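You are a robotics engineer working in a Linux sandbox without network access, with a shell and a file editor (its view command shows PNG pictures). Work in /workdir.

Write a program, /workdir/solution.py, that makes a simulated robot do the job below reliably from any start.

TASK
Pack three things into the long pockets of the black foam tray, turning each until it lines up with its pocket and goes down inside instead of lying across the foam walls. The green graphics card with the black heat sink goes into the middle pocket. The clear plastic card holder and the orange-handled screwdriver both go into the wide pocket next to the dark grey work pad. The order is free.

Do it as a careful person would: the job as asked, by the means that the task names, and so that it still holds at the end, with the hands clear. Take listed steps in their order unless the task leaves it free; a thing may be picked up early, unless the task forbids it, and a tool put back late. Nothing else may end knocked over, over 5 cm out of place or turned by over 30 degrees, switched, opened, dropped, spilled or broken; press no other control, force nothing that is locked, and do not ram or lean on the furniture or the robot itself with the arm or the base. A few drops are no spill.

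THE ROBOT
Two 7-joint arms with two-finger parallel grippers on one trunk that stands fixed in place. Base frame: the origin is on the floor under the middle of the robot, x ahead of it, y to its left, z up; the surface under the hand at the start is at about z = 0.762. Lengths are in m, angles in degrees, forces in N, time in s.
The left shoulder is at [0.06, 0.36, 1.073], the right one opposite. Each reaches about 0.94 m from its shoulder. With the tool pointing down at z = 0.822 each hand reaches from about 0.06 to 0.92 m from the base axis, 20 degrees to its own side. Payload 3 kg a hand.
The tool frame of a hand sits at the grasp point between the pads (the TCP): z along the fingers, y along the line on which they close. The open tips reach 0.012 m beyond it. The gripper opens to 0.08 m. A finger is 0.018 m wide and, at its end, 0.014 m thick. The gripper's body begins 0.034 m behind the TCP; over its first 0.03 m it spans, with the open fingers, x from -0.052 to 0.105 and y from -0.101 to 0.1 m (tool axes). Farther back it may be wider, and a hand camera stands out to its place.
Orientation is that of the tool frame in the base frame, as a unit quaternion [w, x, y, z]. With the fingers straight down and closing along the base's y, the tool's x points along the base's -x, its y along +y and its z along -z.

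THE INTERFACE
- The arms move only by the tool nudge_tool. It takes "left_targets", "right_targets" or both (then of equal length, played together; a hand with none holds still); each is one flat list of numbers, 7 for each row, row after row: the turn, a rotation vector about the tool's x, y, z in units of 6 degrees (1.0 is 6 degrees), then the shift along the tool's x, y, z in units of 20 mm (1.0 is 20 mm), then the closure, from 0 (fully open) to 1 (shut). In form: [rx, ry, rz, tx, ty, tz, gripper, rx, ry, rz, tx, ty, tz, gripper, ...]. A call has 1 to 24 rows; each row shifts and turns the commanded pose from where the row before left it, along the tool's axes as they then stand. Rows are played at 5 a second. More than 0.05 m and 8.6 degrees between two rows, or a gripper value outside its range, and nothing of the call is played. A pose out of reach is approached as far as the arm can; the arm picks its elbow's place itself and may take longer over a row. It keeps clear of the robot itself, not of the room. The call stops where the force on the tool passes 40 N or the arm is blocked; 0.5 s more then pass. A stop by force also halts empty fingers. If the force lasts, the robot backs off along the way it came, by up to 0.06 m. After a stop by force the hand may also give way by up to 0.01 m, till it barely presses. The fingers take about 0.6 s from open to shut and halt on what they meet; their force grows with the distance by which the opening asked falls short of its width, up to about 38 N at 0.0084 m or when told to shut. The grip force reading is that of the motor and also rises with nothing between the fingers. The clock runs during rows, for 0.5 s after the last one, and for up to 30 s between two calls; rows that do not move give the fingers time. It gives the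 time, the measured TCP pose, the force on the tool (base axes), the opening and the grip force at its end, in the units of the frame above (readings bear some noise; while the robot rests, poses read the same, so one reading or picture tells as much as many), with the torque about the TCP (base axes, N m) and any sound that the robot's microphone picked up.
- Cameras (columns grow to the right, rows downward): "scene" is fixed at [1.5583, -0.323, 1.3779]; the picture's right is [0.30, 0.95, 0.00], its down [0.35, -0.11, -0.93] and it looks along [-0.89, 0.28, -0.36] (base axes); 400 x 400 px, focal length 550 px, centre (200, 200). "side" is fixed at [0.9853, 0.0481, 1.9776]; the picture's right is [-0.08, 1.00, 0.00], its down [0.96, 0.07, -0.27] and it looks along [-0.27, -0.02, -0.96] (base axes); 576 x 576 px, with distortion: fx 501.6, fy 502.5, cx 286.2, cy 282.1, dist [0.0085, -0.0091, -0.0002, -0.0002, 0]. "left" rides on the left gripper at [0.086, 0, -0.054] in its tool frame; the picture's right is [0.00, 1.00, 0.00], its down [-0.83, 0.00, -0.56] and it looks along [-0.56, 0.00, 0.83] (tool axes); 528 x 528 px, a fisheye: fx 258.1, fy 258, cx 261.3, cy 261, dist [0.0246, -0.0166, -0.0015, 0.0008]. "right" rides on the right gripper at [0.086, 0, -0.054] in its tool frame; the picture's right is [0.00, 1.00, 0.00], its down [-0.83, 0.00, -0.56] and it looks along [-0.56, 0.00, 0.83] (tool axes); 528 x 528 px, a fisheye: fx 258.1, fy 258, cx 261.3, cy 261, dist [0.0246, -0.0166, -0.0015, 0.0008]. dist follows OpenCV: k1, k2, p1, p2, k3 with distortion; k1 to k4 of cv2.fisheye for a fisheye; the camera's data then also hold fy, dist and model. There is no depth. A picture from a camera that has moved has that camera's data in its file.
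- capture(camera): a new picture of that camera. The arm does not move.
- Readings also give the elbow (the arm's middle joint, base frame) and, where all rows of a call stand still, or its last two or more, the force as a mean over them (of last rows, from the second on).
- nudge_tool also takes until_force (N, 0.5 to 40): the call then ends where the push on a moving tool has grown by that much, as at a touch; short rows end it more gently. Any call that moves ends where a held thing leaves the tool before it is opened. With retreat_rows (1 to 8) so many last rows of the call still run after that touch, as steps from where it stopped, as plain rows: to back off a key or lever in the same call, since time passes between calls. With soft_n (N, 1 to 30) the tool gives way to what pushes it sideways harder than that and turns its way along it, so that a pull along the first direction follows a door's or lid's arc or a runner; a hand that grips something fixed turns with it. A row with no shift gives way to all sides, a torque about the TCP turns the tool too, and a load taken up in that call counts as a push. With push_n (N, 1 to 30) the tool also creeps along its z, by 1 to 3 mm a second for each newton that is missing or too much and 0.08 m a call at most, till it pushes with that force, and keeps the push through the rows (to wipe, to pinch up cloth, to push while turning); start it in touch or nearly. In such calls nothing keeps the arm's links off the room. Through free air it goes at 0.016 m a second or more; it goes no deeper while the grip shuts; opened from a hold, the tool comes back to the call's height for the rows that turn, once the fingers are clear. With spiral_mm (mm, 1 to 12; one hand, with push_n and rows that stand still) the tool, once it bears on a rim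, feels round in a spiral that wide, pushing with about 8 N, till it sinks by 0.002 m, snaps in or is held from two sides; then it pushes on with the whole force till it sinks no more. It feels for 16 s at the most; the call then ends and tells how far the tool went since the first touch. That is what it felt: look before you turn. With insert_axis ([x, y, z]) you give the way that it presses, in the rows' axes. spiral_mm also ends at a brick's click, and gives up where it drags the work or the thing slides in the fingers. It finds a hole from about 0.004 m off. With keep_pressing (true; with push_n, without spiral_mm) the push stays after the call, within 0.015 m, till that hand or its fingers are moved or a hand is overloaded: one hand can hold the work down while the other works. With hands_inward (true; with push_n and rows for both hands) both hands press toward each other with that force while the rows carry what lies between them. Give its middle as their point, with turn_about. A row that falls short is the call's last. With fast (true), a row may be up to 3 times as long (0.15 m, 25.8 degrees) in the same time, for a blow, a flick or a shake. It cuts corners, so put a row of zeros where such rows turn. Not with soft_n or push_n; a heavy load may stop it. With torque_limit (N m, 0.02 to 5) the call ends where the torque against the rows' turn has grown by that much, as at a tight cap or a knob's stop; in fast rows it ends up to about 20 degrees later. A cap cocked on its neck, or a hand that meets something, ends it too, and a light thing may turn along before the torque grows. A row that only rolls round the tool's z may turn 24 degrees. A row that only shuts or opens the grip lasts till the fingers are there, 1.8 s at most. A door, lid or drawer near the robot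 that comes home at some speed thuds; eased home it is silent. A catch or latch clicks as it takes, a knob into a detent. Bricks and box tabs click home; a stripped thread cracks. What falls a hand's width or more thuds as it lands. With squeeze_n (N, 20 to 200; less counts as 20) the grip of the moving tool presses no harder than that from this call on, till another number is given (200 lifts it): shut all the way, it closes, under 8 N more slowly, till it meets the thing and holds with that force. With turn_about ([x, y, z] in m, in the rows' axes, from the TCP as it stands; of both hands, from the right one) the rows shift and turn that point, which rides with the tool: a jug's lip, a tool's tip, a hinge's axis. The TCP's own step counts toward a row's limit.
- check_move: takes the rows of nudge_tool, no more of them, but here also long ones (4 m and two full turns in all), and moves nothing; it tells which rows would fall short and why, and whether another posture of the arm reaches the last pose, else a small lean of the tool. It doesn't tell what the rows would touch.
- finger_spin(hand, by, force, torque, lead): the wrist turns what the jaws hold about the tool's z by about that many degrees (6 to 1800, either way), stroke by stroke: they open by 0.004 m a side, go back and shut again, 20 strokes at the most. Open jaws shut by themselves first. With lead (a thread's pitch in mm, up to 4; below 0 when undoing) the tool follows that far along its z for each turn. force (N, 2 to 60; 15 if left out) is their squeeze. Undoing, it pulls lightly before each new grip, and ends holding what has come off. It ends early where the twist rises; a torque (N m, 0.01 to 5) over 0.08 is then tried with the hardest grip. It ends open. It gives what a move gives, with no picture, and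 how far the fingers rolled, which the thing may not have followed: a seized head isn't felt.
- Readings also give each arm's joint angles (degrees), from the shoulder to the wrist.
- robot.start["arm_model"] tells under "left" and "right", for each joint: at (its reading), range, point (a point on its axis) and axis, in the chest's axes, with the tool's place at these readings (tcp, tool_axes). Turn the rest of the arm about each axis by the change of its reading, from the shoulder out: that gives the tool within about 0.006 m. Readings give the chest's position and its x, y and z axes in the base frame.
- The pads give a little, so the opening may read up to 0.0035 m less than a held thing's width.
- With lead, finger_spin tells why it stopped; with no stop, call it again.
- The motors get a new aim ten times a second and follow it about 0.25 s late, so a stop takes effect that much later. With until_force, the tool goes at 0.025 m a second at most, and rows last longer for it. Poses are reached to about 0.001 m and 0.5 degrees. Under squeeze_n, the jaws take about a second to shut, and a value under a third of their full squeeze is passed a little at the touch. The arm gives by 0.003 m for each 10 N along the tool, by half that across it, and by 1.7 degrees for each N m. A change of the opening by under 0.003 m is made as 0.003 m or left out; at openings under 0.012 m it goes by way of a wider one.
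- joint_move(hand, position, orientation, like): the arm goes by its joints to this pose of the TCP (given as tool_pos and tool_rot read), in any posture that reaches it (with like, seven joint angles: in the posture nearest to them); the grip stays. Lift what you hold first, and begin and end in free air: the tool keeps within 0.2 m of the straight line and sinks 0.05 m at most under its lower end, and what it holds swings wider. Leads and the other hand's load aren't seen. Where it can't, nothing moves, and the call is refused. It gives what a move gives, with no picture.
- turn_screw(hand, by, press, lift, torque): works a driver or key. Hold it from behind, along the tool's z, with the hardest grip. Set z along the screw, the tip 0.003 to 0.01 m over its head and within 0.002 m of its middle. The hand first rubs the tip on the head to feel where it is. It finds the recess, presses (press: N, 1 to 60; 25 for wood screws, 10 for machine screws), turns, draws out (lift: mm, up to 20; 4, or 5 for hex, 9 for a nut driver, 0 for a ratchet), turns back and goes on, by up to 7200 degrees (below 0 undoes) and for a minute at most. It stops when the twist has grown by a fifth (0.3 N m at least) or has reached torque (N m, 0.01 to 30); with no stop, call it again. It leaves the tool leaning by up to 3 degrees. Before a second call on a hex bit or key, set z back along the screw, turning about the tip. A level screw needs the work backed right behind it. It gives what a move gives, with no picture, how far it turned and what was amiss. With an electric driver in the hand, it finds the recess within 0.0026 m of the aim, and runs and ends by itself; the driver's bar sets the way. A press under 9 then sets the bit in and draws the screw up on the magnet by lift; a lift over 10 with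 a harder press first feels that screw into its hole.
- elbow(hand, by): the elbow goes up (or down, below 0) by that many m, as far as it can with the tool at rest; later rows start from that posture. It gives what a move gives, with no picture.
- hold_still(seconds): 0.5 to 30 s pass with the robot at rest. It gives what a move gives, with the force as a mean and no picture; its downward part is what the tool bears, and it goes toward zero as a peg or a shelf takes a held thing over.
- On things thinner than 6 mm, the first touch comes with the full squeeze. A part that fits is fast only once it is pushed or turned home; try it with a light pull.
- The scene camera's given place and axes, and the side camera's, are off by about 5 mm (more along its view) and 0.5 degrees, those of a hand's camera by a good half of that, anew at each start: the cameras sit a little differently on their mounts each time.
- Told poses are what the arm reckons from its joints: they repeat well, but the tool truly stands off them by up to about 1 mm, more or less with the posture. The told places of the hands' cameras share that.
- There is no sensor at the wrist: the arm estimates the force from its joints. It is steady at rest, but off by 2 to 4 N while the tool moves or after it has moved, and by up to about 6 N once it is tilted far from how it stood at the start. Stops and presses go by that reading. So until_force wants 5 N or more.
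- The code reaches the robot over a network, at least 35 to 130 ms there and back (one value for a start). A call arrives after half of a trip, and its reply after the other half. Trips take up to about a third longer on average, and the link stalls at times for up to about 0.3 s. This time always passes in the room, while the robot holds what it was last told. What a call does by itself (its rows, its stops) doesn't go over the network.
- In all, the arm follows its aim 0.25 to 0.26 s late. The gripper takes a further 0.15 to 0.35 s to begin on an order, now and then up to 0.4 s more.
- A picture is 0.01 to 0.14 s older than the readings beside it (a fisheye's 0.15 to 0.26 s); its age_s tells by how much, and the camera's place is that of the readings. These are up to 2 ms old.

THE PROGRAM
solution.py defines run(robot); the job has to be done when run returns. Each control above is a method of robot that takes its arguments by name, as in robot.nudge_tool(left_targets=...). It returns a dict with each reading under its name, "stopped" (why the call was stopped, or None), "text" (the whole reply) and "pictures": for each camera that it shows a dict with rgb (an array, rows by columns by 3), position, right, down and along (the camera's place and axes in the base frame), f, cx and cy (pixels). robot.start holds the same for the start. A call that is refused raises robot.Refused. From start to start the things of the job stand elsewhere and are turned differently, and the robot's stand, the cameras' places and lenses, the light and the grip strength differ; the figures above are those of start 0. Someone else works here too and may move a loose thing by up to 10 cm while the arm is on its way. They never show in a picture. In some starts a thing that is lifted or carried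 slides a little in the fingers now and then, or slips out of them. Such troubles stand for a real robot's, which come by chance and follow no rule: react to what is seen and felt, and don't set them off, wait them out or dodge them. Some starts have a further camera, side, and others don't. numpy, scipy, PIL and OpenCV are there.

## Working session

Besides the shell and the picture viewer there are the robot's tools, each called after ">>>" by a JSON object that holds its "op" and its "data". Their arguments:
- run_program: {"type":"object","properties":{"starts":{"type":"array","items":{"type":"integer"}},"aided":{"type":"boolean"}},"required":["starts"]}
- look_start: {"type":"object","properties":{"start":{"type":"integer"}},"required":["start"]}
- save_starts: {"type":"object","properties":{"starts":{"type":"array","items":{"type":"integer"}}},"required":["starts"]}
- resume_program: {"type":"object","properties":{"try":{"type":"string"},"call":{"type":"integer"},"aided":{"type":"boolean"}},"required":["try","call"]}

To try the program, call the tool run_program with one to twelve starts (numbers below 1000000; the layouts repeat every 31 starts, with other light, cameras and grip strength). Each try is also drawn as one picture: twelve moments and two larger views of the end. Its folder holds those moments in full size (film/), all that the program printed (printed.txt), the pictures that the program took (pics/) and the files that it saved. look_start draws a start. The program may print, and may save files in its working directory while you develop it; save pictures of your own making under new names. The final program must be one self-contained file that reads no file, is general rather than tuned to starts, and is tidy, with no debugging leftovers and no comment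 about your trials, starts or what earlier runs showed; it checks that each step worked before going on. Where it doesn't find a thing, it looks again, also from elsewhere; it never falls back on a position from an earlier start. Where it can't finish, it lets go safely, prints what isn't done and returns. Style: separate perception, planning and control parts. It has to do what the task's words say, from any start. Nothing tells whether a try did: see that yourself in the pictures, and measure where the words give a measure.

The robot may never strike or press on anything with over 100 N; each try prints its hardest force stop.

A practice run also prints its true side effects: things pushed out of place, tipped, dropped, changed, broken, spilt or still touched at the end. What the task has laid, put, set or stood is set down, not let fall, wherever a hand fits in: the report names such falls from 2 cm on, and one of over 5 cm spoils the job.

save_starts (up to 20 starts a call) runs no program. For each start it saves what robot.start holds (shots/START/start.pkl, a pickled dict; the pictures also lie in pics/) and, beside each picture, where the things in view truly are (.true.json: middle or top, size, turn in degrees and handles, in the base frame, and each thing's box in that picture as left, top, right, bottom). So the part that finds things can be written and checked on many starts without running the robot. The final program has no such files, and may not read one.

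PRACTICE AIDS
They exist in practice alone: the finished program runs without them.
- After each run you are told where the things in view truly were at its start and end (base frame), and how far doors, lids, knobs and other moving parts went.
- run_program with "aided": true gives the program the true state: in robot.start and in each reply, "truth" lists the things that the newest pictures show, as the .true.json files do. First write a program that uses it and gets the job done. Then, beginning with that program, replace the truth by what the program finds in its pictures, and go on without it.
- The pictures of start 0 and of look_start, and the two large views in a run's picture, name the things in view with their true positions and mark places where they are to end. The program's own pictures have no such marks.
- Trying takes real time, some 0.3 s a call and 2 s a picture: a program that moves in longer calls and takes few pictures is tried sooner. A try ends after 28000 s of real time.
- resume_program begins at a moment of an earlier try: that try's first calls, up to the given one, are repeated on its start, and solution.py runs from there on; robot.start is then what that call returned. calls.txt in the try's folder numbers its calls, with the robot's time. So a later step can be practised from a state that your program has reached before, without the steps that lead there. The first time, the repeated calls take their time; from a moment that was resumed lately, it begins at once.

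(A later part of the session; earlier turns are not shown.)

```bash
cd /workdir && cat src/d_plan.py
```

```text
# ======================================================================================
# Planning
# ======================================================================================
# Choices are ranked by costs: about 1 is a slight risk, infinity rules a choice out.

BACK_OFF = shift(z=-0.06)  # from a grasp to the pose from which the hand looks at it
HAND_GAP = 0.0025  # left between the gripper and the foam when a thing is let go
LEAST_RELEASE = 0.006  # by so much the fingers open at least to let go
REGRIP_COST = 3.0
CROWDING = np.array([np.inf, 3.0, 1.5, 0.6, 0.2, 0.05, 0.0])  # by the number of margins kept


def crowding(gaps, needed=-0.001):
    """Cost of coming near the terrain sideways."""
    return CROWDING[(gaps >= needed).sum(-1)]


class Arm:
    """Kinematics of one arm, with balls that cover its links."""
    STRAIGHTEST = np.radians(28)  # the elbow is not stretched farther

    def __init__(self, start, side):
        model, chest = start["arm_model"][side], compose(np.transpose(start["chest axes"]), start["chest position"])
        self.home, self.limits = np.radians(model["at"]), np.radians(model["range"])
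        self.limits[3, 0] = self.STRAIGHTEST
        self.pivots, self.axes = apply(chest, np.array(model["point"])), np.array(model["axis"]) @ chest[:3, :3].T
        self.axes /= np.linalg.norm(self.axes, axis=1, keepdims=True)
        self.tool = chest @ compose(Rotation.from_matrix(np.transpose(model["tool_axes"])).as_matrix(), model["tcp"])
        self.frame = np.eye(4)  # of the robot's base
        self.wrist = apply(inverse(self.tool), self.pivots[4:5])[0]
        straight = self.links(np.where(np.arange(7) == 3, self.STRAIGHTEST, self.home)[None])[0, 4]
        self.span = np.linalg.norm(apply(straight, self.pivots[4:5]) - self.pivots[1])
        self.cover(-1 if side == "left" else 1)

    def cover(self, inward):
        shoulder, upper, elbow, wrist = self.pivots[1:5]
        along = self.axes[4] * np.sign(self.axes[4] @ (wrist - elbow))
        across, down = inward * self.axes[5], self.tool[:3, 2]
        flange = self.tool[:3, 3] + self.wrist[2] * down
        balls = [(2, upper, 0.065), (3, elbow - 0.055 * self.axes[3], 0.06), (3, elbow + 0.055 * self.axes[3], 0.06),
                 (4, wrist - 0.3 * along, 0.06), (4, wrist - 0.22 * along, 0.06),
                 (4, wrist - 0.17 * along + 0.04 * across, 0.05), (4, wrist - 0.12 * along + 0.085 * across, 0.04),
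                 (4, wrist - 0.07 * along + 0.085 * across, 0.04), (4, wrist + 0.075 * across, 0.058),
                 (5, wrist, 0.055), (5, (wrist + flange) / 2, 0.05), (5, flange - 0.03 * down, 0.052),
                 (5, flange + 0.01 * down, 0.05), (6, flange + 0.055 * down, 0.047)]
        self.ball_links, self.ball_middles, radii = (np.array(column) for column in zip(*balls))
        underside = [(0, 0, -1)] + [(np.cos(a) * np.cos(dip), np.sin(a) * np.cos(dip), -np.sin(dip))
                                    for dip in (0, 0.75) for a in np.arange(8) * np.pi / 4]
        self.ball_skins = radii[:, None, None] * np.array(underside)

    @property
    def shoulder(self):
        return apply(self.frame, self.pivots[1:2])[0]

    def links(self, joints):
        """How each link has moved from the home posture: (n, 7, 4, 4)."""
        turns = Rotation.from_rotvec(((joints - self.home)[..., None] * self.axes).reshape(-1, 3))
        turns = turns.as_matrix().reshape(-1, 7, 3, 3)
        moves = compose(turns, self.pivots - (turns @ self.pivots[..., None])[..., 0])
        moves[:, 0] = self.frame @ moves[:, 0]
        for joint in range(1, 7):
            moves[:, joint] = moves[:, joint - 1] @ moves[:, joint]
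        return moves

    def solve(self, joints, tools, rounds):
        """Damped least squares from the given joints; gives the joints and whether they reach."""
        for remaining in range(rounds, -1, -1):
            links = self.links(joints)
            now = links[:, 6] @ self.tool
            error = np.hstack([(tools - now)[:, :3, 3], rotation_between(now, tools)])
            reached = np.linalg.norm(error * (1, 1, 1, 0.1, 0.1, 0.1), axis=1) < 0.0007
            if reached.all() or not remaining:
                return joints, reached
            axes = (links[..., :3, :3] @ self.axes[..., None])[..., 0]
            pivots = (links[..., :3, :3] @ self.pivots[..., None])[..., 0] + links[..., :3, 3]
            rates = np.concatenate([np.cross(axes, now[:, None, :3, 3] - pivots), axes], 2)
            step = (rates @ np.linalg.solve(rates.transpose(0, 2, 1) @ rates + 1e-4 * np.eye(6), error[..., None]))[..., 0]
            step *= np.minimum(1, 0.35 / (np.abs(step).max(1, keepdims=True) + 1e-9))
            joints = np.clip(joints + step, *self.limits.T)

    def swivel(self, joints):
        """By how many degrees the elbow is swung aside from its highest place."""
        links = self.links(joints[None])[0]
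        elbow, wrist = (apply(links[i], self.pivots[i:i + 1])[0] - self.shoulder for i in (3, 4))
        normal, level = np.cross(wrist, elbow), np.cross(wrist, (0, 0, 1))
        return np.degrees(np.arccos(min(1, normal @ level / np.linalg.norm(normal) / np.linalg.norm(level))))

    def outlook(self, tools):
        """Without solving: the spare reach at these poses, and about how the last joint stands."""
        x, y, z = ((self.shoulder - tools[..., None, :3, 3]) @ tools[..., :3, :3])[..., 0, :].T
        spare = self.span - np.hypot(np.hypot(x, y) - np.hypot(*self.wrist[:2]), z - self.wrist[2])
        roll = self.home[6] - (self.axes[6] @ self.tool[:3, 2]) * (np.arctan2(y, x) - np.arctan2(*self.wrist[1::-1]))
        return spare, self.limits[6].mean() + wrapped(roll - self.limits[6].mean())

    def strain(self, tools):
        """Cost of poses near the end of the reach or of the last joint's range."""
        spare, roll = self.outlook(tools)
        turn_left = np.degrees(np.minimum(roll - self.limits[6, 0], self.limits[6, 1] - roll))
        cost = 2 * np.maximum(0, 1 - spare / 0.02) ** 2 + 2 * np.maximum(0, 1 - turn_left / 45) ** 2
        return np.where((spare > 0) & (turn_left > 8) & (tilt(tools) < 58), cost, np.inf)

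    def crowding(self, joints, terrain):
        links = self.links(joints)[:, self.ball_links]
        middles = (links[..., :3, :3] @ self.ball_middles[..., None])[..., 0] + links[..., :3, 3]
        return 3 * crowding(terrain.gaps((middles[:, :, None] + self.ball_skins).reshape(len(joints), -1, 3)), 0.005)

    def usual_joints(self, tools):
        """Joints from which solving for these poses leads to the posture with the elbow up."""
        home_way, ways = self.tool[:3, 3] - self.pivots[1], (inverse(self.frame) @ tools)[:, :3, 3] - self.pivots[1]
        joints = np.tile(self.home, (len(ways), 1))
        joints[:, 0] += self.axes[0, 2] * (np.arctan2(ways[:, 1], ways[:, 0]) - np.arctan2(home_way[1], home_way[0]))
        joints[:, 6] = self.outlook(tools)[1]
        return joints

    def posture_cost(self, terrain, stages, joints):
        """Cost of the links coming near the terrain while the tool goes through these poses."""
        joints = self.usual_joints(stages[0]) if joints is None else np.tile(joints, (len(stages[0]), 1))
        cost = np.zeros(len(joints))
        for tools in stages:
            joints, reached = self.solve(joints, tools, 14)
            cost = np.maximum(cost, np.where(reached, self.crowding(joints, terrain), np.inf))
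        return cost


def with_postures(arm, terrain, costs, count, *stages, joints=None):
    """The costs with those of the arm's posture; all but the `count` cheapest are ruled out.

    The arm comes from the given joints or, with none, stands in its usual posture."""
    best = np.argsort(costs)[:count]
    best = best[np.isfinite(costs[best])]
    total = np.full(len(costs), np.inf)
    if len(best):
        total[best] = costs[best] + arm.posture_cost(terrain, [stage[best] for stage in stages], joints)
    return total


def plan_route(arm, joints, start, goal, points, terrain):
    """A way up, across and down for the tool and the points that ride on it.

    Gives its legs, each with whether it is well clear of everything; or None."""
    twist = rotation_between(start, goal)
    spins = (twist[2], twist[2] - 2 * np.pi * np.sign(twist[2])) if abs(twist[2]) > 0.5 else (twist[2],)
    routes, costs = [], []
    shares = np.linspace(0, 1, 29)[:, None]
    for spin, lift, pull in itertools.product(spins, (None, 0.0, 0.02, 0.05, 0.1, 0.18, 0.28), (0.0, 0.06, 0.18)):
        ends = np.array([start, goal])
        if lift is not None:
            rises = ends[:, 2, 3].max() + lift - ends[:, 2, 3]
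            inward = (arm.shoulder - ends[:, :3, 3]) * (1, 1, 0)
            ends[:, :3, 3] += rises[:, None] * ((0, 0, 1) + 5 * pull * inward)
        across = blend(ends[0], compose(turn("z", np.degrees(-spin))[:3, :3] @ goal[:3, :3], ends[1, :3, 3]), shares)
        across[:, :3, :3] = Rotation.from_rotvec(shares * (0, 0, spin)).as_matrix() @ across[:, :3, :3]
        inward = (arm.shoulder - across[14, :3, 3]) * (1, 1, 0)
        across[:, :3, 3] += pull * np.sin(np.pi * shares) * inward / np.linalg.norm(inward)
        route = np.vstack([blend(start, ends[0], np.arange(6) / 6), across, blend(ends[1], goal, np.arange(1, 7) / 6)])
        routes.append(route)
        costs.append(4 * distance_between(route[1:], route[:-1]).sum() + 0.3 * abs(spin))
    routes, costs = np.array(routes), np.array(costs)
    gaps = terrain.gaps(apply(routes, points))
    kept = (gaps >= MARGINS[TIGHT:]).sum(-1)
    start_allows = np.minimum(gaps[:, :1, 0], 0) - 0.001
    costs += np.where(gaps[..., 0] >= start_allows, (len(MARGINS) - 1 - kept) ** 1.5 * 0.2, np.inf).sum(1)
    tracked, posture = np.tile(joints, (len(routes), 1)), []
    for tools in routes.transpose(1, 0, 2, 3)[1:]:
        tracked, reached = arm.solve(tracked, tools, 4)
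        posture.append(np.minimum(arm.crowding(tracked, terrain), 40))
        costs += np.where(reached, 0.3 * posture[-1], np.inf)
    costs[(np.array(posture)[6:] >= 40).any(0)] = np.inf
    best = costs.argmin()
    if not np.isfinite(costs[best]):
        return None
    clear = (kept[best] >= ROOMY) & (np.r_[0, np.array(posture)[:, best]] < 1)
    return [(routes[best, leg], clear[leg].all()) for leg in (slice(0, 7), slice(6, 35), slice(34, 41))]


def plan_look(arms, tools_now, terrain, targets, earlier=()):
    """The arm and the tool pose for a good view of the target points, unlike the earlier ones."""
    middle = (targets.min(0) + targets.max(0)) / 2
    usual = 0.13 + 1.0 * np.linalg.norm(targets - middle, axis=1).max()
    tools, costs = [], []
    for yaw, slant, lean, factor in itertools.product(range(0, 360, 15), (10, 25, 40), (0, 15), (0.8, 1.0, 1.3)):
        eye = middle + factor * usual * (turn("z", yaw) @ turn("y", -slant))[:3, 2]
        attitude = (turn("z", yaw) @ turn("y", -lean) @ DOWN)[:3, :3]
        tools.append(compose(attitude, eye - attitude @ CAMERA_PLACE))
        costs.append(2 * abs(factor - 1) + ((slant - lean - 15) / 30) ** 2 + lean / 40
                     + sum(4 * max(0, 1 - np.linalg.norm(eye - other) / 0.15) for other in earlier))
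    tools = np.array(tools)
    costs = np.array(costs) + 6 * terrain.hides(apply(tools, CAMERA_PLACE[None])[:, 0], targets).mean(1)
    rays = apply(inverse(tools), targets) - CAMERA_PLACE
    aslant = np.degrees(np.arccos(rays @ CAMERA_AXIS / np.linalg.norm(rays, axis=-1)))
    costs += 20 * ((aslant > 42) | (rays[..., 0] < -1.1 * rays[..., 2])).mean(1)
    costs += 10 * crowding(terrain.gaps(apply(tools, hand_points(OPEN))), 0.04)
    choices = []
    for side, arm in arms.items():
        effort = distance_between(tools_now[side], tools) + degrees_between(tools_now[side], tools) / 150
        total = with_postures(arm, terrain, costs + effort + arm.strain(tools), 60, tools)
        choices.append((total.min(), side, tools[total.argmin()]))
    cost, side, tool = min(choices, key=lambda choice: choice[0])
    return (side, tool) if np.isfinite(cost) else None


def pick_costs(arm, terrain, tools, openings):
    """Cost of coming in to each of these grasp poses with the fingers open so far."""
    costs = np.maximum(arm.strain(tools), arm.strain(tools @ BACK_OFF))
    for opening in np.unique(openings):
        chosen = np.isfinite(costs) & (openings == opening)
        way_in = tools[chosen, None] @ blend(np.eye(4), BACK_OFF, (0, 0.2, 0.5, 1))
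        costs[chosen] += crowding(terrain.gaps(apply(way_in, hand_points(opening))).min(1))
    return costs


def plan_picks(arm, now, terrain, thing, pose, failed):
    """The grasps by which an arm, whose tool is at `now`, can take the thing; cheapest first.

    failed: tool poses at which grasps have failed; the like of them are shunned."""
    tools = pose @ np.array([grasp.pose for grasp in thing.grasps])
    costs = pick_costs(arm, terrain, tools, np.array([grasp.opening for grasp in thing.grasps]))
    costs += np.minimum(1.5, 10 * distance_between(now, tools @ BACK_OFF) + degrees_between(now, tools) / 30)
    for tool in failed:
        costs += 4 * np.maximum(0, 1 - np.hypot(distance_between(tool, tools) / 0.03, degrees_between(tool, tools) / 20))
    costs = with_postures(arm, terrain, costs + [grasp.cost for grasp in thing.grasps], 200, tools @ BACK_OFF, tools)
    return [(costs[i], thing.grasps[i]) for i in np.argsort(costs) if np.isfinite(costs[i])]


@dataclass
class Placement:
    cost: float
    hover: np.ndarray  # tool pose from which the thing is lowered
    tool: np.ndarray  # tool pose at which it is let go
    pose: np.ndarray  # of the thing then
    numbers: np.ndarray = None  # those from which plan_packing made it


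def plan_packing(arm, terrain, clutter, thing, held, width, earlier=None, joints=None):
    """The best way to lay a thing, held at this pose in the tool, in its pocket; or None.

    Seven numbers tell a way: how far along the pocket, to which side, the thing's yaw, pitch and
    roll, its swing between the pads, and which end comes first. They are bred from random ones."""
    flat = min(thing.rests[:2], key=lambda rest: tilt(rest @ inverse(held)))
    attitudes = np.array([flat, ABOUT @ flat])
    low, high = np.array([0, -1, -10, -22, -22, 0, 0]), np.array([0.25, 1, 10, 22, 22, thing.swing, 1.99])
    hand = hand_points(width + LEAST_RELEASE + 0.004)
    fingers = finger_sections(width + 0.004).reshape(-1, 3)

    def judge(numbers):
        along, aside, *_, swing, end = numbers.T
        poses = turn("ZYX", numbers[:, 2:5]) @ attitudes[end.astype(int)]
        tools = poses @ inverse(turn("y", np.sign(held[0, 0]) * swing[:, None]) @ held)
        entering = np.hstack([apply(poses, thing.corners), apply(tools, fingers)])
        least, most = entering.min(1), entering.max(1)
        play = np.maximum(0, (np.ptp(thing.pocket) - (most - least)[:, 1]) / 2 - 0.005)
        moves = np.stack([0.006 + along - least[:, 0], np.mean(thing.pocket) - (least + most)[:, 1] / 2 + aside * play,
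                          POCKET_FLOOR - least[:, 2]], 1)
        poses[:, :3, 3] += moves
        tools[:, :3, 3] += moves
        hopeful = arm.outlook(tools)[0] > -0.005
        numbers, poses, tools = numbers[hopeful], poses[hopeful], tools[hopeful]
        own_gaps = terrain.gaps(apply(poses, thing.points))
        gaps = np.minimum(own_gaps, terrain.gaps(apply(tools, hand)) - HAND_GAP)
        poses, tools = raised(poses, -gaps[:, 0]), raised(tools, -gaps[:, 0])
        hovers = raised(poses @ inverse(held), FOAM_TOP + 0.02 - apply(poses, thing.corners)[..., 2].min(1))
        fall = (apply(poses, thing.middle[None]) - apply(flat, thing.middle[None]))[:, 0, 2] - POCKET_FLOOR
        points = apply(poses, thing.points)
        perch = (points[..., 2] - terrain.above(points, TIGHT)).max(1) - POCKET_FLOOR
        covered = clutter.query(points[:, ::2, :2], distance_upper_bound=0.004)[0] < 1
        costs = ((fall / 0.025) ** 2 + np.where(fall < 0.043, 0, 50) + (perch / 0.013) ** 2 + 5 * covered.mean(1)
                 + (own_gaps - gaps)[:, 0] / 0.015 + 0.1 * crowding(gaps, gaps[:, :1] - 0.004)
                 + 4 * numbers[:, 0] + ((numbers[:, 1:6] / (2, 10, 30, 16, 45)) ** 2).sum(1)
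                 + 0.7 * np.maximum(arm.strain(tools), arm.strain(hovers)) + crowding(terrain.gaps(apply(hovers, hand))))
        costs = with_postures(arm, terrain, costs, 60, hovers, tools, joints=joints)
        return [Placement(costs[i], hovers[i], tools[i], poses[i], numbers[i]) for i in np.where(np.isfinite(costs))[0]]

    if earlier is None:
        numbers = RANDOM.uniform(low, high, (1500, 7))
        numbers[:, 1:5] *= RANDOM.uniform(0, 1, (1500, 4)) ** (1, 2, 0.5, 1)
    else:
        numbers = earlier.numbers + RANDOM.normal(0, 0.04, (300, 7)) * (high - low) * (np.arange(7) < 6)
    best = []
    for scatter in (0.12, 0.07, 0.04, 0.02, 0.0):
        best = sorted(best + judge(np.clip(numbers, low, high)), key=lambda placement: placement.cost)[:12]
        if not best:
            return None
        numbers = np.repeat([placement.numbers for placement in best], 300 // len(best), 0)
        numbers[:, :6] += RANDOM.normal(0, scatter, (len(numbers), 6)) * (high - low)[:6]
    return best[0] if best[0].cost < 20 else None


def is_on_bench(thing, poses):
    (near, far), (end, _) = BENCH
    x, y, z = np.moveaxis(apply(poses, thing.corners), -1, 0)
    return ((x > near + 0.03) & (x < far) & (y > end + 0.04)).all(-1) & (abs(z.min(-1) - BENCH_TOP) < 0.002)


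def bench_spots(thing):
    """Poses in which a thing may be laid on the bench for a new grip."""
    (near, far), (end, _) = BENCH
    spots = pose_grid(grid((near + 0.08, far - 0.07), (end + 0.1, 0.35), 0.04, BENCH_TOP), thing.rests[:1],
                      np.arange(0, 360, 20)).astype(float)
    return spots[is_on_bench(thing, spots)]


def laying_costs(arm, terrain, thing, spots, held, width):
    """Cost of laying the thing, held at this pose in the tool, at each of the spots."""
    tools = spots @ inverse(held)
    return (pick_costs(arm, terrain, tools, np.full(len(spots), min(OPEN, width + 0.02)))
            + 10 * crowding(terrain.gaps(apply(spots, thing.points)), -0.003))


def plan_laying(arm, terrain, thing, held, width, near):
    """A way to lay a held thing on the bench, as near as may be to the pose `near`; or None."""
    spots = np.vstack([bench_spots(thing), near[None]]) if is_on_bench(thing, near) else bench_spots(thing)
    tools = raised(spots @ inverse(held), 0.001)
    costs = (laying_costs(arm, terrain, thing, spots, held, width)
             + 40 * distance_between(near, spots) + degrees_between(near, spots) / 15)
    costs = with_postures(arm, terrain, costs, 60, tools @ BACK_OFF, tools)
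    best = costs.argmin()
    return Placement(costs[best], tools[best] @ BACK_OFF, tools[best], spots[best]) if np.isfinite(costs[best]) else None


def plan_descent(terrain, placement, held, width):
    """Tool poses from the hover to the release: down, then the swing between the pads, if any."""
    unswung, shares = placement.pose @ inverse(held), np.linspace(0, 1, 25)
    way = np.vstack([blend(placement.hover, unswung, shares), blend(unswung, placement.tool, shares[2::2])])
    return raised(way, np.clip(HAND_GAP - terrain.gaps(apply(way, hand_points(width)))[:, 0], 0.0005, 0.03))


@dataclass
class Transfer:
    """Take the thing by this grasp and pack it or, with a spot, lay it there for a new grip."""
    cost: float
    side: str
    grasp: Grasp
    placement: Placement = None
    spot: np.ndarray = None


def plan_transfer(arms, tools_now, terrain, clutter, thing, pose, packings, failed):
    """The best next move for a thing that lies at this pose, or None.

    packings: a store of the placements already worked out for it on this terrain."""
    def packing(side, grasp):
        key = side, grasp.squared.tobytes()
        if key not in packings:
            packings[key] = plan_packing(arms[side], terrain, clutter, thing, inverse(grasp.squared), grasp.width)
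        return packings[key]

    def distinct(ranked, count):
        first = {}
        for cost, grasp in ranked:
            first.setdefault(grasp.squared.tobytes(), (cost, grasp))
        return list(first.values())[:count]

    picks = {side: distinct(plan_picks(arm, tools_now[side], terrain, thing, pose, failed), 8) for side, arm in arms.items()}
    choices = [Transfer(cost + packing(side, grasp).cost, side, grasp, packing(side, grasp))
               for side in arms for cost, grasp in picks[side] if packing(side, grasp)]
    if min((choice.cost for choice in choices), default=np.inf) > REGRIP_COST + 2:
        spots = bench_spots(thing)
        onward = np.full(len(spots), np.inf)
        plain = distinct(sorted(((grasp.cost, grasp) for grasp in thing.grasps), key=lambda pair: pair[0]), 10)
        for (side, arm), (cost, grasp) in itertools.product(arms.items(), plain):
            if packing(side, grasp):
                onward = np.minimum(onward, cost + packing(side, grasp).cost + pick_costs(
                    arm, terrain, spots @ grasp.pose, np.full(len(spots), grasp.opening)))
        onward += 3 * distance_between(pose, spots) + degrees_between(pose, spots) / 200
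        spots, onward = spots[np.argsort(onward)[:300]], np.sort(onward)[:300]
        for side, arm in arms.items():
            for cost, grasp in picks[side]:
                tools = spots @ grasp.squared
                costs = onward + laying_costs(arm, terrain, thing, spots, inverse(grasp.squared), grasp.width)
                costs = with_postures(arm, terrain, costs, 30, tools)
                choices.append(Transfer(cost + costs.min() + REGRIP_COST, side, grasp, spot=spots[costs.argmin()]))
    best = min(choices, key=lambda choice: choice.cost, default=None)
    return best if best and np.isfinite(best.cost) else None
```

```bash
cd /workdir && cat src/e_ctrl.py
```

```text
# ======================================================================================
# Control
# ======================================================================================

class Trouble(Exception):
    """A step did not go as planned."""


def paced(way, metres, degrees, gentle_end=0.0):
    """Poses along a way, one for each row: at most so far apart, and closer toward both ends."""
    efforts = np.maximum(distance_between(way[:-1], way[1:]) / metres, degrees_between(way[:-1], way[1:]) / degrees)
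    marks = np.r_[0, np.cumsum(efforts + 1e-9)]
    stops, left = [], marks[-1]
    while left > 0.01:
        stops.append(marks[-1] - left)
        left -= min(1.0, 0.35 * len(stops), 0.3 + 0.35 * max(0.0, left - gentle_end / metres))
    stops = np.array(stops[1:] + [marks[-1]])
    after = np.clip(np.searchsorted(marks, stops), 1, len(marks) - 1)
    return blend(way[after - 1], way[after], (stops - marks[after - 1]) / (marks[after] - marks[after - 1]))


class Hand:
    """One arm with its gripper and camera."""

    def __init__(self, robot, readings, side):
        self.robot, self.readings, self.side = robot, readings, side
        self.arm = Arm(robot.start, side)
        self.closure = 0.0
        self.gripped = None  # width of what it holds
        self.parked = False
        self.told_mount = inverse(self.pose) @ self.camera_pose(robot.start["pictures"][side])
        self.mount = find_mount(robot.start["pictures"][side], self.told_mount)

    def reading(self, name):
        return np.array(self.readings[f"{self.side}_{name}"], float)

    @property
    def pose(self):
        attitude = Rotation.from_quat(np.roll(self.reading("tool_rot"), -1)).as_matrix()
        return self.arm.frame @ compose(attitude, self.reading("tool_pos"))

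    @property
    def width(self):
        return float(self.reading("width"))

    @property
    def joints(self):
        return np.radians(self.reading("joint angles"))

    def camera_pose(self, picture):
        axes = np.transpose([picture[name] for name in ("right", "down", "along")])
        return self.arm.frame @ compose(Rotation.from_matrix(axes).as_matrix(), picture["position"])

    def view(self, picture):
        tool = self.camera_pose(picture) @ inverse(self.told_mount)
        return View(picture, tool @ self.mount, tool, self.width).mask_hand()

    def look(self):
        return self.view(self.robot.capture(camera=self.side)["pictures"][self.side])

    def take(self, control, **arguments):
        """Use one of the robot's controls and keep its readings; gives why it stopped, or None."""
        try:
            self.readings.update(control(**arguments))
        except self.robot.Refused as refusal:
            raise Trouble(f"a move was refused: {refusal}") from refusal
        if self.gripped and self.width < 0.8 * self.gripped:
            self.gripped = None
            raise Trouble("it has slipped")
        return self.readings["stopped"]

    def play(self, poses, **options):
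        """Go through the poses, a row for each; gives why the robot stopped, or None."""
        self.parked = False
        for first in range(0, len(poses), 24):
            chain = np.vstack([self.pose[None], poses[first:first + 24]])
            moves = inverse(chain[:-1]) @ chain[1:]
            turns = np.degrees(Rotation.from_matrix(moves[:, :3, :3]).as_rotvec())
            rows = np.c_[turns / 6, moves[:, :3, 3] / 0.02, np.full(len(moves), self.closure)]
            options[f"{self.side}_targets"] = rows.ravel().tolist()
            stopped = self.take(self.robot.nudge_tool, **options)
            if stopped:
                return stopped
        return None

    def glide(self, way):
        """Go along a way through free air."""
        poses = paced(np.vstack([self.pose[None], way]), *((0.03, 6) if self.gripped else (0.04, 7)))
        stopped = self.play(np.vstack([poses, poses[-1:]]))
        if stopped or distance_between(self.pose, way[-1]) > 0.01:
            raise Trouble(f"the {self.side} hand did not get through: {stopped or 'out of reach'}")

    def creep(self, way, slack=0.004, gentle_end=0.0, force=7):
        """Go slowly along a way till its end or a touch; whether the tool has come within `slack` of the end.

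        A stop short of that is tried once more, since the force reading is a rough one."""
        for _ in range(2):
            stopped = self.play(paced(np.vstack([self.pose[None], way]), 0.005, 2, gentle_end), until_force=force)
            if distance_between(self.pose, way[-1]) < slack:
                return True
            if not stopped or "blocked" in stopped:
                break
            passed = np.argmin(distance_between(self.pose, way) + degrees_between(self.pose, way) / 400)
            way = way[min(len(way) - 1, passed + 1):]
        return False

    def back_out(self, goal):
        """Draw the empty fingers out to a pose, narrowing them if they bind."""
        for force in (12, 18, 25):
            if self.creep(goal[None], slack=0.01, force=force):
                return
            self.open(max(self.width - 0.004, 0.013))
        raise Trouble(f"the {self.side} hand is stuck")

    def raise_elbow(self):
        """Undo the sideways drift of the elbow that long moves of the tool bring about."""
        if self.arm.swivel(self.joints) > 12:
            self.take(self.robot.elbow, hand=self.side, by=0.2)

    def open(self, width):
        self.gripped, self.closure = None, float(np.clip(1 - width / OPEN, 0, 1))
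        if abs(self.width - width) > 0.002:
            self.play(self.pose[None])

    def shut(self):
        """Shut the fingers; gives the width of what they hold, or None."""
        self.gripped, self.closure = None, 1.0
        self.play(self.pose[None])
        self.gripped = self.width if self.width > 0.001 else None
        return self.gripped


class Packer:
    """Does the job, and keeps what is known about where the things lie."""

    def __init__(self, robot):
        readings = dict(robot.start)
        self.hands = {side: Hand(robot, readings, side) for side in ("left", "right")}
        self.arms = {side: hand.arm for side, hand in self.hands.items()}
        self.things = [graphics_card(), screwdriver(), card_holder()]
        self.poses = {}  # where each thing was last seen or is expected
        self.seen = set()  # the things whose pose a picture has borne out since they were last handled
        self.clutter = None
        self.failed_grasps = []
        self.search_eyes = []  # from where the thing at hand has been looked for
        self.first_pictures = robot.start["pictures"]

    # ---- knowledge

    def terrain(self, without=None):
        return Terrain([(thing, pose) for thing, pose in self.poses.items() if thing is not without])

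    def terrain_under(self, thing):
        """The terrain with those things that were laid down before this one."""
        return Terrain(itertools.takewhile(lambda lying: lying[0] is not thing, self.poses.items()))

    def tools(self):
        return {side: hand.pose for side, hand in self.hands.items()}

    def rebase(self, tray, views):
        """Make the frame in which all is reckoned that of the tray, just found at this pose."""
        change = inverse(tray)
        for arm in self.arms.values():
            arm.frame = change @ arm.frame
        for view in views:
            view.camera, view.tool = change @ view.camera, change @ view.tool
        self.poses = {thing: change @ pose for thing, pose in self.poses.items()}

    def expect_under(self, thing, pose):
        """Expect a thing on top of whatever lies under this pose."""
        del self.poses[thing]
        self.poses[thing] = self.terrain().lay(thing, pose)

    def sight(self, thing, views, everywhere=False, slants=LEVEL):
        """Find a thing in the views, about where it is expected or everywhere; whether it shows."""
        terrain, expected = self.terrain_under(thing), self.poses.get(thing)
        area = WORK_AREA if everywhere or expected is None else expected[:2, 3:] + (-0.14, 0.14)
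        pose, score = best_fit(thing, views, terrain, guess_lying(thing, views, terrain, *area, slants))
        needed = thing.sure_score
        if expected is None:
            needed -= BENEFIT_OF_DOUBT
        else:
            near = best_fit(thing, views, terrain, [expected])
            if near[1] > max(needed - BENEFIT_OF_DOUBT, score - 0.1):
                (pose, score), needed = near, 0.0
        if score < needed:
            return False
        self.poses[thing] = pose
        self.seen.add(thing)
        return True

    def is_done(self, thing):
        return thing in self.seen and is_packed(thing, self.poses[thing])

    # ---- moving about

    def travel(self, hand, goal, load=None, held=None):
        """Take a hand, and what it holds, to a pose in free air."""
        points = hand_points(hand.width)
        if load:
            points = np.vstack([points, apply(held, load.points)])
        route = plan_route(hand.arm, hand.joints, hand.pose, goal, points, self.terrain(load))
        if route is None:
            raise Trouble(f"there is no free way for the {hand.side} hand")
        for way, clear in route:
            if distance_between(way[0], way[-1]) < 0.0005 and degrees_between(way[0], way[-1]) < 0.3:
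                continue
            if clear:
                hand.glide(way[1:])
            elif not hand.creep(way[1:]):
                raise Trouble(f"the {hand.side} hand has touched something on its way")
        hand.raise_elbow()

    def park(self, hand):
        if not hand.parked:
            self.travel(hand, hand.arm.frame @ shift(0.33, 0.45 if hand.side == "left" else -0.42, 1.16) @ DOWN)
            hand.parked = True

    def hand_for_work(self, side):
        """The hand on that side, once the other one is out of its way."""
        self.park(self.hands["left" if side == "right" else "right"])
        return self.hands[side]

    def look_at(self, targets, earlier=()):
        """A view of the target points, from elsewhere than the earlier places of the camera."""
        choice = plan_look(self.arms, self.tools(), self.terrain(), targets, earlier)
        if choice is None:
            raise Trouble("no hand can get a view")
        hand = self.hand_for_work(choice[0])
        self.travel(hand, choice[1])
        hand.open(OPEN)
        return hand.look()

    # ---- finding

    def survey(self):
        """Find the tray, the things and what already lies in the pockets."""
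        views = [hand.view(self.first_pictures[side]) for side, hand in self.hands.items()]
        tray = find_tray(views)
        for change in (shift(z=0.07), shift(-0.08, 0, 0.03), shift(0.12)):
            if tray is None:
                for hand in self.hands.values():
                    hand.creep((change @ hand.pose)[None])
                views = [hand.look() for hand in self.hands.values()]
                tray = find_tray(views)
        if tray is None:
            raise Trouble("the tray is not to be seen")
        self.rebase(tray, views)
        for thing in self.things:
            self.sight(thing, views)
        views = []
        for _ in range(3):
            views.append(self.look_at(POCKET_FLOORS, [view.camera[:3, 3] for view in views]))
            tray = tray_offset(views[-1])
            if tray is not None:
                self.rebase(tray, views)
                self.clutter = cKDTree(find_clutter(views[-1])[:, :2])
                for thing in self.things:
                    self.sight(thing, views[-1:])
                return
        raise Trouble("the pockets are not to be seen from close by")

    def search(self, thing):
        """Look for a thing from several places, first where it is expected, till it shows."""
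        stretches = [grid(*stretch) for stretch in SEARCH_STRETCHES]
        closer_looks = 0
        if thing in self.poses:
            expected = self.poses[thing]
            stretches.sort(key=lambda points: np.linalg.norm(points - expected[:3, 3], axis=1).min())
            around = grid(*(expected[:2, 3:] + (-0.08, 0.08)), 0.04)
            around[:, 2] = 0.02 - BARE_STATION.above(around, SHRUNK)
            stretches, closer_looks = [around[around[:, 2] < PAD_TOP + 0.03]] * 2 + stretches, 2
        for number, targets in enumerate(stretches):
            try:
                view = self.look_at(targets, self.search_eyes)
            except Trouble:
                continue
            self.search_eyes.append(view.camera[:3, 3])
            if self.sight(thing, [view], everywhere=number > 0):
                return True
            if number < closer_looks and self.sight(thing, [view], slants=SLANTS):
                return True
        return False

    # ---- handling

    def close_in(self, thing):
        """Bring a hand just above the thing, for a grasp planned on a look from about there."""
        terrain, packings, looked_from = self.terrain(thing), {}, None
        for _ in range(5):
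            transfer = plan_transfer(self.arms, self.tools(), terrain, self.clutter, thing, self.poses[thing],
                                     packings, self.failed_grasps)
            self.seen.discard(thing)
            if transfer is None:
                raise Trouble("no hand can take it as it lies")
            hand, hover = self.hand_for_work(transfer.side), self.poses[thing] @ transfer.grasp.pose @ BACK_OFF
            self.travel(hand, hover)
            hand.open(transfer.grasp.opening)
            if looked_from is not None and is_near(looked_from, hover):
                return hand, transfer
            if not self.sight(thing, [hand.look()]):
                raise Trouble("it is no longer where it was")
            looked_from = hand.pose
        raise Trouble("its place is not sure")

    def pick(self, hand, thing, grasp):
        """Go in, shut the fingers on the thing and lift it."""
        tool = self.poses[thing] @ grasp.pose
        there = hand.creep(blend(tool @ BACK_OFF, tool, np.linspace(0.1, 1, 12)), gentle_end=0.005)
        if not (there and hand.shut() and abs(hand.gripped - grasp.width) < 0.006):
            self.failed_grasps.append(tool)
            hand.open(grasp.opening)
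            hand.back_out(tool @ BACK_OFF)
            raise Trouble("the fingers have not got it")
        if not hand.creep(blend(hand.pose, tool @ BACK_OFF, np.linspace(0.1, 1, 10)), slack=0.01, force=12):
            self.failed_grasps.append(tool)
            raise Trouble("it is caught on something")

    def check_held(self, hand, thing, held, view):
        """The thing's pose in the tool as the view shows it."""
        fits = [fit_held(thing, view, held, slide, degrees) for slide, degrees in ((0.0006, 1), (0.003, 6), (0.006, 20))]
        held, score = max(fits, key=lambda fit: fit[1] + 0.05 * (fit is fits[0]))
        if score < HELD_SEEN:
            raise Trouble("it does not sit in the fingers as it should")
        return held

    def put(self, hand, thing, held, placement, spot):
        """Carry a held thing to its pocket or, without a placement there, to a spot on the bench."""
        terrain = self.terrain(thing)
        for _ in range(6):
            view = hand.look()
            held = self.check_held(hand, thing, held, view)
            if placement is not None:
                joints = None
                if is_near(view.tool, placement.hover):
                    view.mask_held(apply(held, thing.skin))
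                    hand.arm.frame = shift(y=-rims_offset(view)) @ hand.arm.frame
                    joints = hand.joints
                task = hand.arm, terrain, self.clutter, thing, held, hand.gripped
                placement = plan_packing(*task, placement, joints) or plan_packing(*task, None, joints)
            chosen = placement or plan_laying(hand.arm, terrain, thing, held, hand.gripped, spot)
            if chosen is None:
                raise Trouble("there is no place for it")
            try:
                self.travel(hand, chosen.hover, thing, held)
                if placement is not None and not is_near(view.tool, placement.hover):
                    continue
                descent = plan_descent(terrain, chosen, held, hand.gripped)
                down = hand.creep(descent, slack=0.012, gentle_end=0.006)
            finally:
                self.expect_under(thing, hand.pose @ held)
            if down:
                self.let_go(hand, chosen.hover)
                self.poses[thing] = chosen.pose
                return
            self.clutter = cKDTree(np.vstack([self.clutter.data, apply(chosen.pose, thing.skin)[:, :2]]))
            hand.creep(descent[:1])
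        raise Trouble("it does not go down")

    def let_go(self, hand, hover):
        """Open as far as there is room, and draw the fingers out toward the hover pose."""
        widths = np.minimum(hand.gripped + np.array([0.022, 0.016, 0.012, 0.009]), OPEN)
        fingers = np.array([finger_points(width + 0.006) for width in widths])
        roomy = BARE_STATION.gaps(apply(hand.pose, fingers))[:, 0] > -0.003
        hand.open(widths[roomy.argmax()] if roomy.any() else hand.gripped + LEAST_RELEASE)
        hand.back_out(compose(hand.pose[:3, :3], hover[:3, 3]))

    def set_down(self, hand):
        """Lower what a hand holds till it meets something or the gripper nearly does, and let go."""
        hover = hand.pose
        room = BARE_STATION.gaps(apply(hover, hand_points(hand.width + LEAST_RELEASE)))[0] - HAND_GAP
        hand.creep(raised(hover, -max(room, 0.001))[None], slack=0.02, gentle_end=0.02)
        self.let_go(hand, hover)

    def free_hands(self):
        """Set down whatever a hand still holds, right under it, and lift the hands off the work."""
        for hand in self.hands.values():
            with contextlib.suppress(Trouble):
                if hand.closure == 1.0 and hand.shut():
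                    self.set_down(hand)
            with contextlib.suppress(Trouble):
                rise = FOAM_TOP + 0.03 - hand.pose[2, 3]
                if rise > 0.01 and BARE_STATION.gaps(apply(hand.pose, hand_points(hand.width)))[-1] < 0.02:
                    hand.back_out(raised(hand.pose, rise))
                if hand.closure == 1.0 and not hand.gripped:
                    hand.open(0.03)

    def pack(self, thing):
        """Move a thing, by as many grips as it takes, till it is seen in its pocket."""
        for _ in range(9):
            try:
                if thing not in self.seen and not self.search(thing):
                    print(f"The {thing.name} is not to be found.")
                    return
                if self.is_done(thing):
                    return
                hand, transfer = self.close_in(thing)
                spot = self.poses[thing] if transfer.spot is None else transfer.spot
                self.pick(hand, thing, transfer.grasp)
                self.search_eyes.clear()
                self.put(hand, thing, inverse(transfer.grasp.squared), transfer.placement, spot)
                hand.open(OPEN)
                self.sight(thing, [hand.look()])
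            except Trouble as trouble:
                print(f"Trouble with the {thing.name}: {trouble}.")
                self.free_hands()

    def run(self):
        self.survey()
        for _ in range(3):
            for thing in self.things:
                self.pack(thing)
            view = self.look_at(POCKET_FLOORS)
            for thing in self.things:
                self.sight(thing, [view])
            if all(self.is_done(thing) for thing in self.things):
                return


def is_near(a, b):
    return distance_between(a, b) < 0.025 and degrees_between(a, b) < 17


POCKET_FLOORS = np.vstack([grid((0.03, 0.27), (low + 0.02, high - 0.02), 0.04, POCKET_FLOOR + 0.005)
                           for low, high in (WIDE_POCKET, MIDDLE_POCKET)])
SEARCH_STRETCHES = [((-0.3, -0.05), (-0.1, 0.2), 0.05, BENCH_TOP + 0.01), ((-0.3, -0.05), (0.2, 0.5), 0.05, BENCH_TOP + 0.01),
                    ((-0.3, -0.05), (0.5, 0.7), 0.05, BENCH_TOP + 0.01), ((0.0, 0.3), (-0.2, 0.14), 0.05, FOAM_TOP),
                    ((0.03, 0.3), (-0.17, -0.11), 0.03, POCKET_FLOOR + 0.01), ((0.03, 0.3), (-0.03, 0.03), 0.03, POCKET_FLOOR + 0.01),
                    ((-0.02, 0.05), (0.12, 0.45), 0.05, PAD_TOP + 0.01)]


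def run(robot):
    packer = Packer(robot)
    try:
        packer.run()
    except Trouble as trouble:
        print(f"Stopped: {trouble}.")
    for hand in packer.hands.values():
        try:
            packer.park(hand)
        except Trouble as trouble:
            print(f"Could not draw back: {trouble}.")
    left = [thing.name for thing in packer.things if not packer.is_done(thing)]
    print(f"Not packed: {', '.join(left)}." if left else "All three things are packed.")
```

```bash
cd /workdir && cat dev/footer.py; cat build.sh; cat dev/lg.py
```

```text
# ---------------- development only ----------------
import pickle as _pk, time as _tm, traceback as _tb
_LOG=[]; _ST={}; _OUT=[]; _print=print
def print(*a):
    s=' '.join(map(str,a)); _OUT.append(s)
    if not s.startswith(('[','   ')) or 'left the tool' in s or 'blocked' in s or 'its limit' in s or 'sound' in s.lower(): _print(s[:400] if 'Traceback' not in s else s[-900:])
def _d(p): return 'None' if p is None else f"{(p[:3,3]*1000).round(1).tolist()} ypr{Rotation.from_matrix(p[:3,:3]).as_euler('ZYX',degrees=True).round(1).tolist()}"
def _wrap(obj,name,fmt):
    f=obj[name] if isinstance(obj,dict) else getattr(obj,name)
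    def g(*a,**k):
        t=_tm.process_time()
        try: r=f(*a,**k)
        except Trouble as e:
            print(f"   !! {name}: {e}"); raise
        m=fmt(r,*a,**k)
        if m: print(f"[{_ST['r'].get('time_s',0):.0f}s c{_ST['n']}] {name}: {m} ({_tm.process_time()-t:.1f})")
        return r
    if isinstance(obj,dict): obj[name]=g
    else: setattr(obj,name,g)
class _Rob:
    def __init__(s,r): s.r=r; s.start=r.start; s.Refused=r.Refused; _ST['r']=r.start; _ST['n']=0
    def __getattr__(s,n):
        def g(**k):
            r=_drop(s.r,k) if n=='nudge_tool' else None
            r=r or getattr(s.r,n)(**k); _ST['n']+=1
            if n=='capture': _ST['truth']=r.get('truth')
            else:
                _ST['r']=r
                if r.get('stopped'):
                    h=k.get('hand','left' if 'left_targets' in k else 'right')
                    print(f"   stop c{_ST['n']}: {r['stopped'][8:80]} F {r[h+'_contact_force']} w {r[h+'_width']} z {r[h+'_tool_pos'][2]}")
                snd=[l for l in r.get('text','').split('\n') if 'sound' in l.lower()]
                if snd: print('   ',snd)
            return r
        return g
DROP=dict(name=None,n=0); ONLY=None
#CONFIG
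_DR=np.random.default_rng()
def _drop(rob,k):
    if not DROP['n'] or _ST.get('thing')!=DROP['name']: return
    side='left' if 'left_targets' in k else 'right'; h=_ST['p'].hands[side]
    if not h.gripped: return
    if 'mode' not in DROP:
        DROP['mode']=_DR.choice(DROP.get('modes',['cross','cross','cross','high','hover'])); DROP['x']=_DR.uniform(-.11,.03); DROP['z0']=h.pose[2,3]
    rows=np.reshape(k[side+'_targets'],(-1,7)).copy(); p=h.pose
    for i,r in enumerate(rows):
        p0=p; p=p@compose(Rotation.from_rotvec(np.radians(6*r[:3])).as_matrix(),r[3:6]*.02); m=DROP['mode']
        if (m=='cross' and p[0,3]>DROP['x'] and p[2,3]>.89) or (m=='high' and p[2,3]>.91) or (m=='hover' and p[0,3]>0 and p0[2,3]>.9>=p[2,3]):
            rows[i:,6]=1-(h.gripped+.014)/.08; k=dict(k); k[side+'_targets']=rows[:i+4].ravel().tolist(); rob.nudge_tool(**k)
            rob.nudge_tool(**{side+'_targets':[0,0,0,0,0,0,rows[i,6]]*3})
            print('DROP',m,_d(p@inverse(DOWN))); DROP['n']-=1; del DROP['mode']
            return rob.nudge_tool(**{side+'_targets':[0,0,0,0,0,0,1]})
_pack=Packer.pack
def _pk2(s,t):
    _ST['thing']=t.name
    if ONLY and t.name not in ONLY: return
    _pack(s,t)
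Packer.pack=_pk2
def _look(v,hand):
    _LOG.append(dict(n=_ST['n'],side=hand.side,picture=v.picture,camera=v.camera,tool=v.tool,width=v.width,frame=hand.arm.frame,truth=_ST.get('truth'),poses={t.name:p for t,p in _ST['p'].poses.items()},gripped=hand.gripped))
    return f"#{len(_LOG)-1} {hand.side} tool {_d(v.tool@inverse(DOWN))} q {np.degrees(hand.joints).round().tolist()}"
G=globals()
_wrap(Hand,'look',_look)
_wrap(G,'find_tray',lambda r,*a:_d(r)); _wrap(G,'tray_offset',lambda r,v,*d:_d(r)+(f" sc {match(TRAY,[v],r[None],.0012)[0]:.2f}" if r is not None else ''))
_fl=fit_lying; _SC=[]
def fit_lying(*a,**k):
    r=_fl(*a,**k); _SC.append(r); return r
def _sight(r,s,t,v,**k):
    sc=[round(float(x[1]),2) for x in _SC]; _SC.clear()
    if _LOG: _LOG[-1].setdefault('fits',{})[t.name]=(s.poses.get(t),r,max(sc+[0]))
    return f"{t.name} {r} {_d(s.poses.get(t))} {sc}"
_wrap(Packer,'sight',_sight)
_fh=fit_held; _HC=[]
def fit_held(*a,**k):
    r=_fh(*a,**k); _HC.append(round(float(r[1]),2)); return r
def _ch(r,s,h,t,held,v):
    sc=list(_HC); _HC.clear(); _LOG[-1]['held']=(t.name,r); return f"{t.name} change {_d(r@inverse(held))} {sc} w {h.width}"
_wrap(Packer,'check_held',_ch)
_wrap(G,'plan_transfer',lambda r,*a:'None' if r is None else f"{r.side} cost {r.cost:.1f} grasp {_d(r.grasp.pose@inverse(DOWN))} open {r.grasp.opening} spot {_d(r.spot)}")
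_wrap(G,'plan_descent',lambda r,t,p,*a:f"cost {p.cost:.1f} thing {_d(p.pose)} tool {_d(p.tool@inverse(DOWN))} swing {None if p.numbers is None else round(p.numbers[5])}")
_wrap(Hand,'creep',lambda r,h,w,**k:f"{r} short {distance_between(h.pose,w[-1])*1000:.1f} F {h.reading('contact_force').tolist()} w {h.width}" if distance_between(h.pose,w[-1])>0.002 or 'gentle_end' in k else None)
_wrap(G,'rims_offset',lambda r,v:f'{r*1000:.1f}')
_re=Hand.raise_elbow; _pr=plan_route
def plan_route(arm,joints,*a):
    r=_pr(arm,joints,*a); q=joints[None]
    if r:
        for way,_ in r:
            for t in way[1:]: q,_=arm.solve(q,t[None],4)
    _ST['pq']=q[0]; return r
def _raise(h):
    q=h.joints; t=_ST['r']['time_s']; p=h.pose; _re(h)
    if abs(h.joints-q).max()>0 or abs(_ST['pq']-q).max()>.15: print(f"[{t:.0f}s] elbow {h.side} pred {np.degrees(_ST['pq']).round().tolist()} real {np.degrees(q).round().tolist()} sw {h.arm.swivel(q):.0f} -> {np.degrees(h.joints).round().tolist()} sw {h.arm.swivel(h.joints):.0f} dt {_ST['r']['time_s']-t:.1f} moved {distance_between(p,h.pose)*1000:.1f}")
Hand.raise_elbow=_raise
_wrap(Hand,'shut',lambda r,h:f"w {h.width}")
_run=run; _pi=Packer.__init__
def _init(s,r): _ST['p']=s; _pi(s,r)
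Packer.__init__=_init
def run(robot):
    try: _run(_Rob(robot))
    except Exception: print(_tb.format_exc())
    finally:
        print('time',_ST['r'].get('time_s'),'calls',_ST['n'],'cpu',round(_tm.process_time())); _pk.dump(_LOG,open('log.pkl','wb')); open('trace.txt','w').write('\n'.join(_OUT))
#!/bin/sh
cd /workdir; cat src/*.py > solution.py; [ "$1" = dev ] && sed "s/^#CONFIG/$2/" dev/footer.py >> solution.py; python -c "import solution" && wc -l solution.py
from t1 import *
import cam,glob
np.set_printoptions(precision=2,suppress=True,linewidth=170)
TH={t.name:t for t in (graphics_card(),screwdriver(),card_holder())}
def rundir(n):
    n=str(n); r,_,st=n.partition('.')
    return glob.glob(f'/workdir/runs/{int(r):03d}_start{st or "*"}')[0]
def load(n): return pickle.load(open(rundir(n)+'/log.pkl','rb'))
def V(e): return View(e['picture'],e['camera'],e['tool'],e['width']).mask_hand()
def desc(p): return f"{(p[:3,3]*1000).round(1)} ypr{Rotation.from_matrix(p[:3,:3]).as_euler('ZYX',degrees=True).round(1)}"
def err(a,b):
    d=inverse(b)@a; return np.r_[d[:3,3]*1000,np.degrees(Rotation.from_matrix(d[:3,:3]).as_rotvec())]
def show(e,k=1.5,mark=True,fits=None,crop=None):
    v=V(e); im=cv2.resize(e['picture']['rgb'],None,fx=k,fy=k,interpolation=cv2.INTER_CUBIC)
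    if fits is None:
        fits=[(n,f[0]) for n,f in e.get('fits',{}).items() if f[0] is not None]
        if 'held' in e: fits.append((e['held'][0],e['tool']@e['held'][1]))
    if mark:
        for n,p in fits: im=draw(v,TH[n].outline,p,k,im)
    return im[:int(440*k)]
def sheet(ims,cols=3):
    while len(ims)%cols: ims.append(ims[0]*0)
    cam.save('m.png',np.vstack([np.hstack(ims[i:i+cols]) for i in range(0,len(ims),cols)]))
if __name__=='__main__':
    ims=[]
    for a in sys.argv[1:]:
        r,ids=a.split(':'); L=load(r)
        for i in ids.split(','):
            im=show(L[int(i.rstrip('n'))],1.25,not i.endswith('n')); cv2.putText(im,f'{r}:{i}',(5,20),0,.6,(255,255,0),1); ims.append(im)
    sheet(ims,min(3,len(ims)))
```

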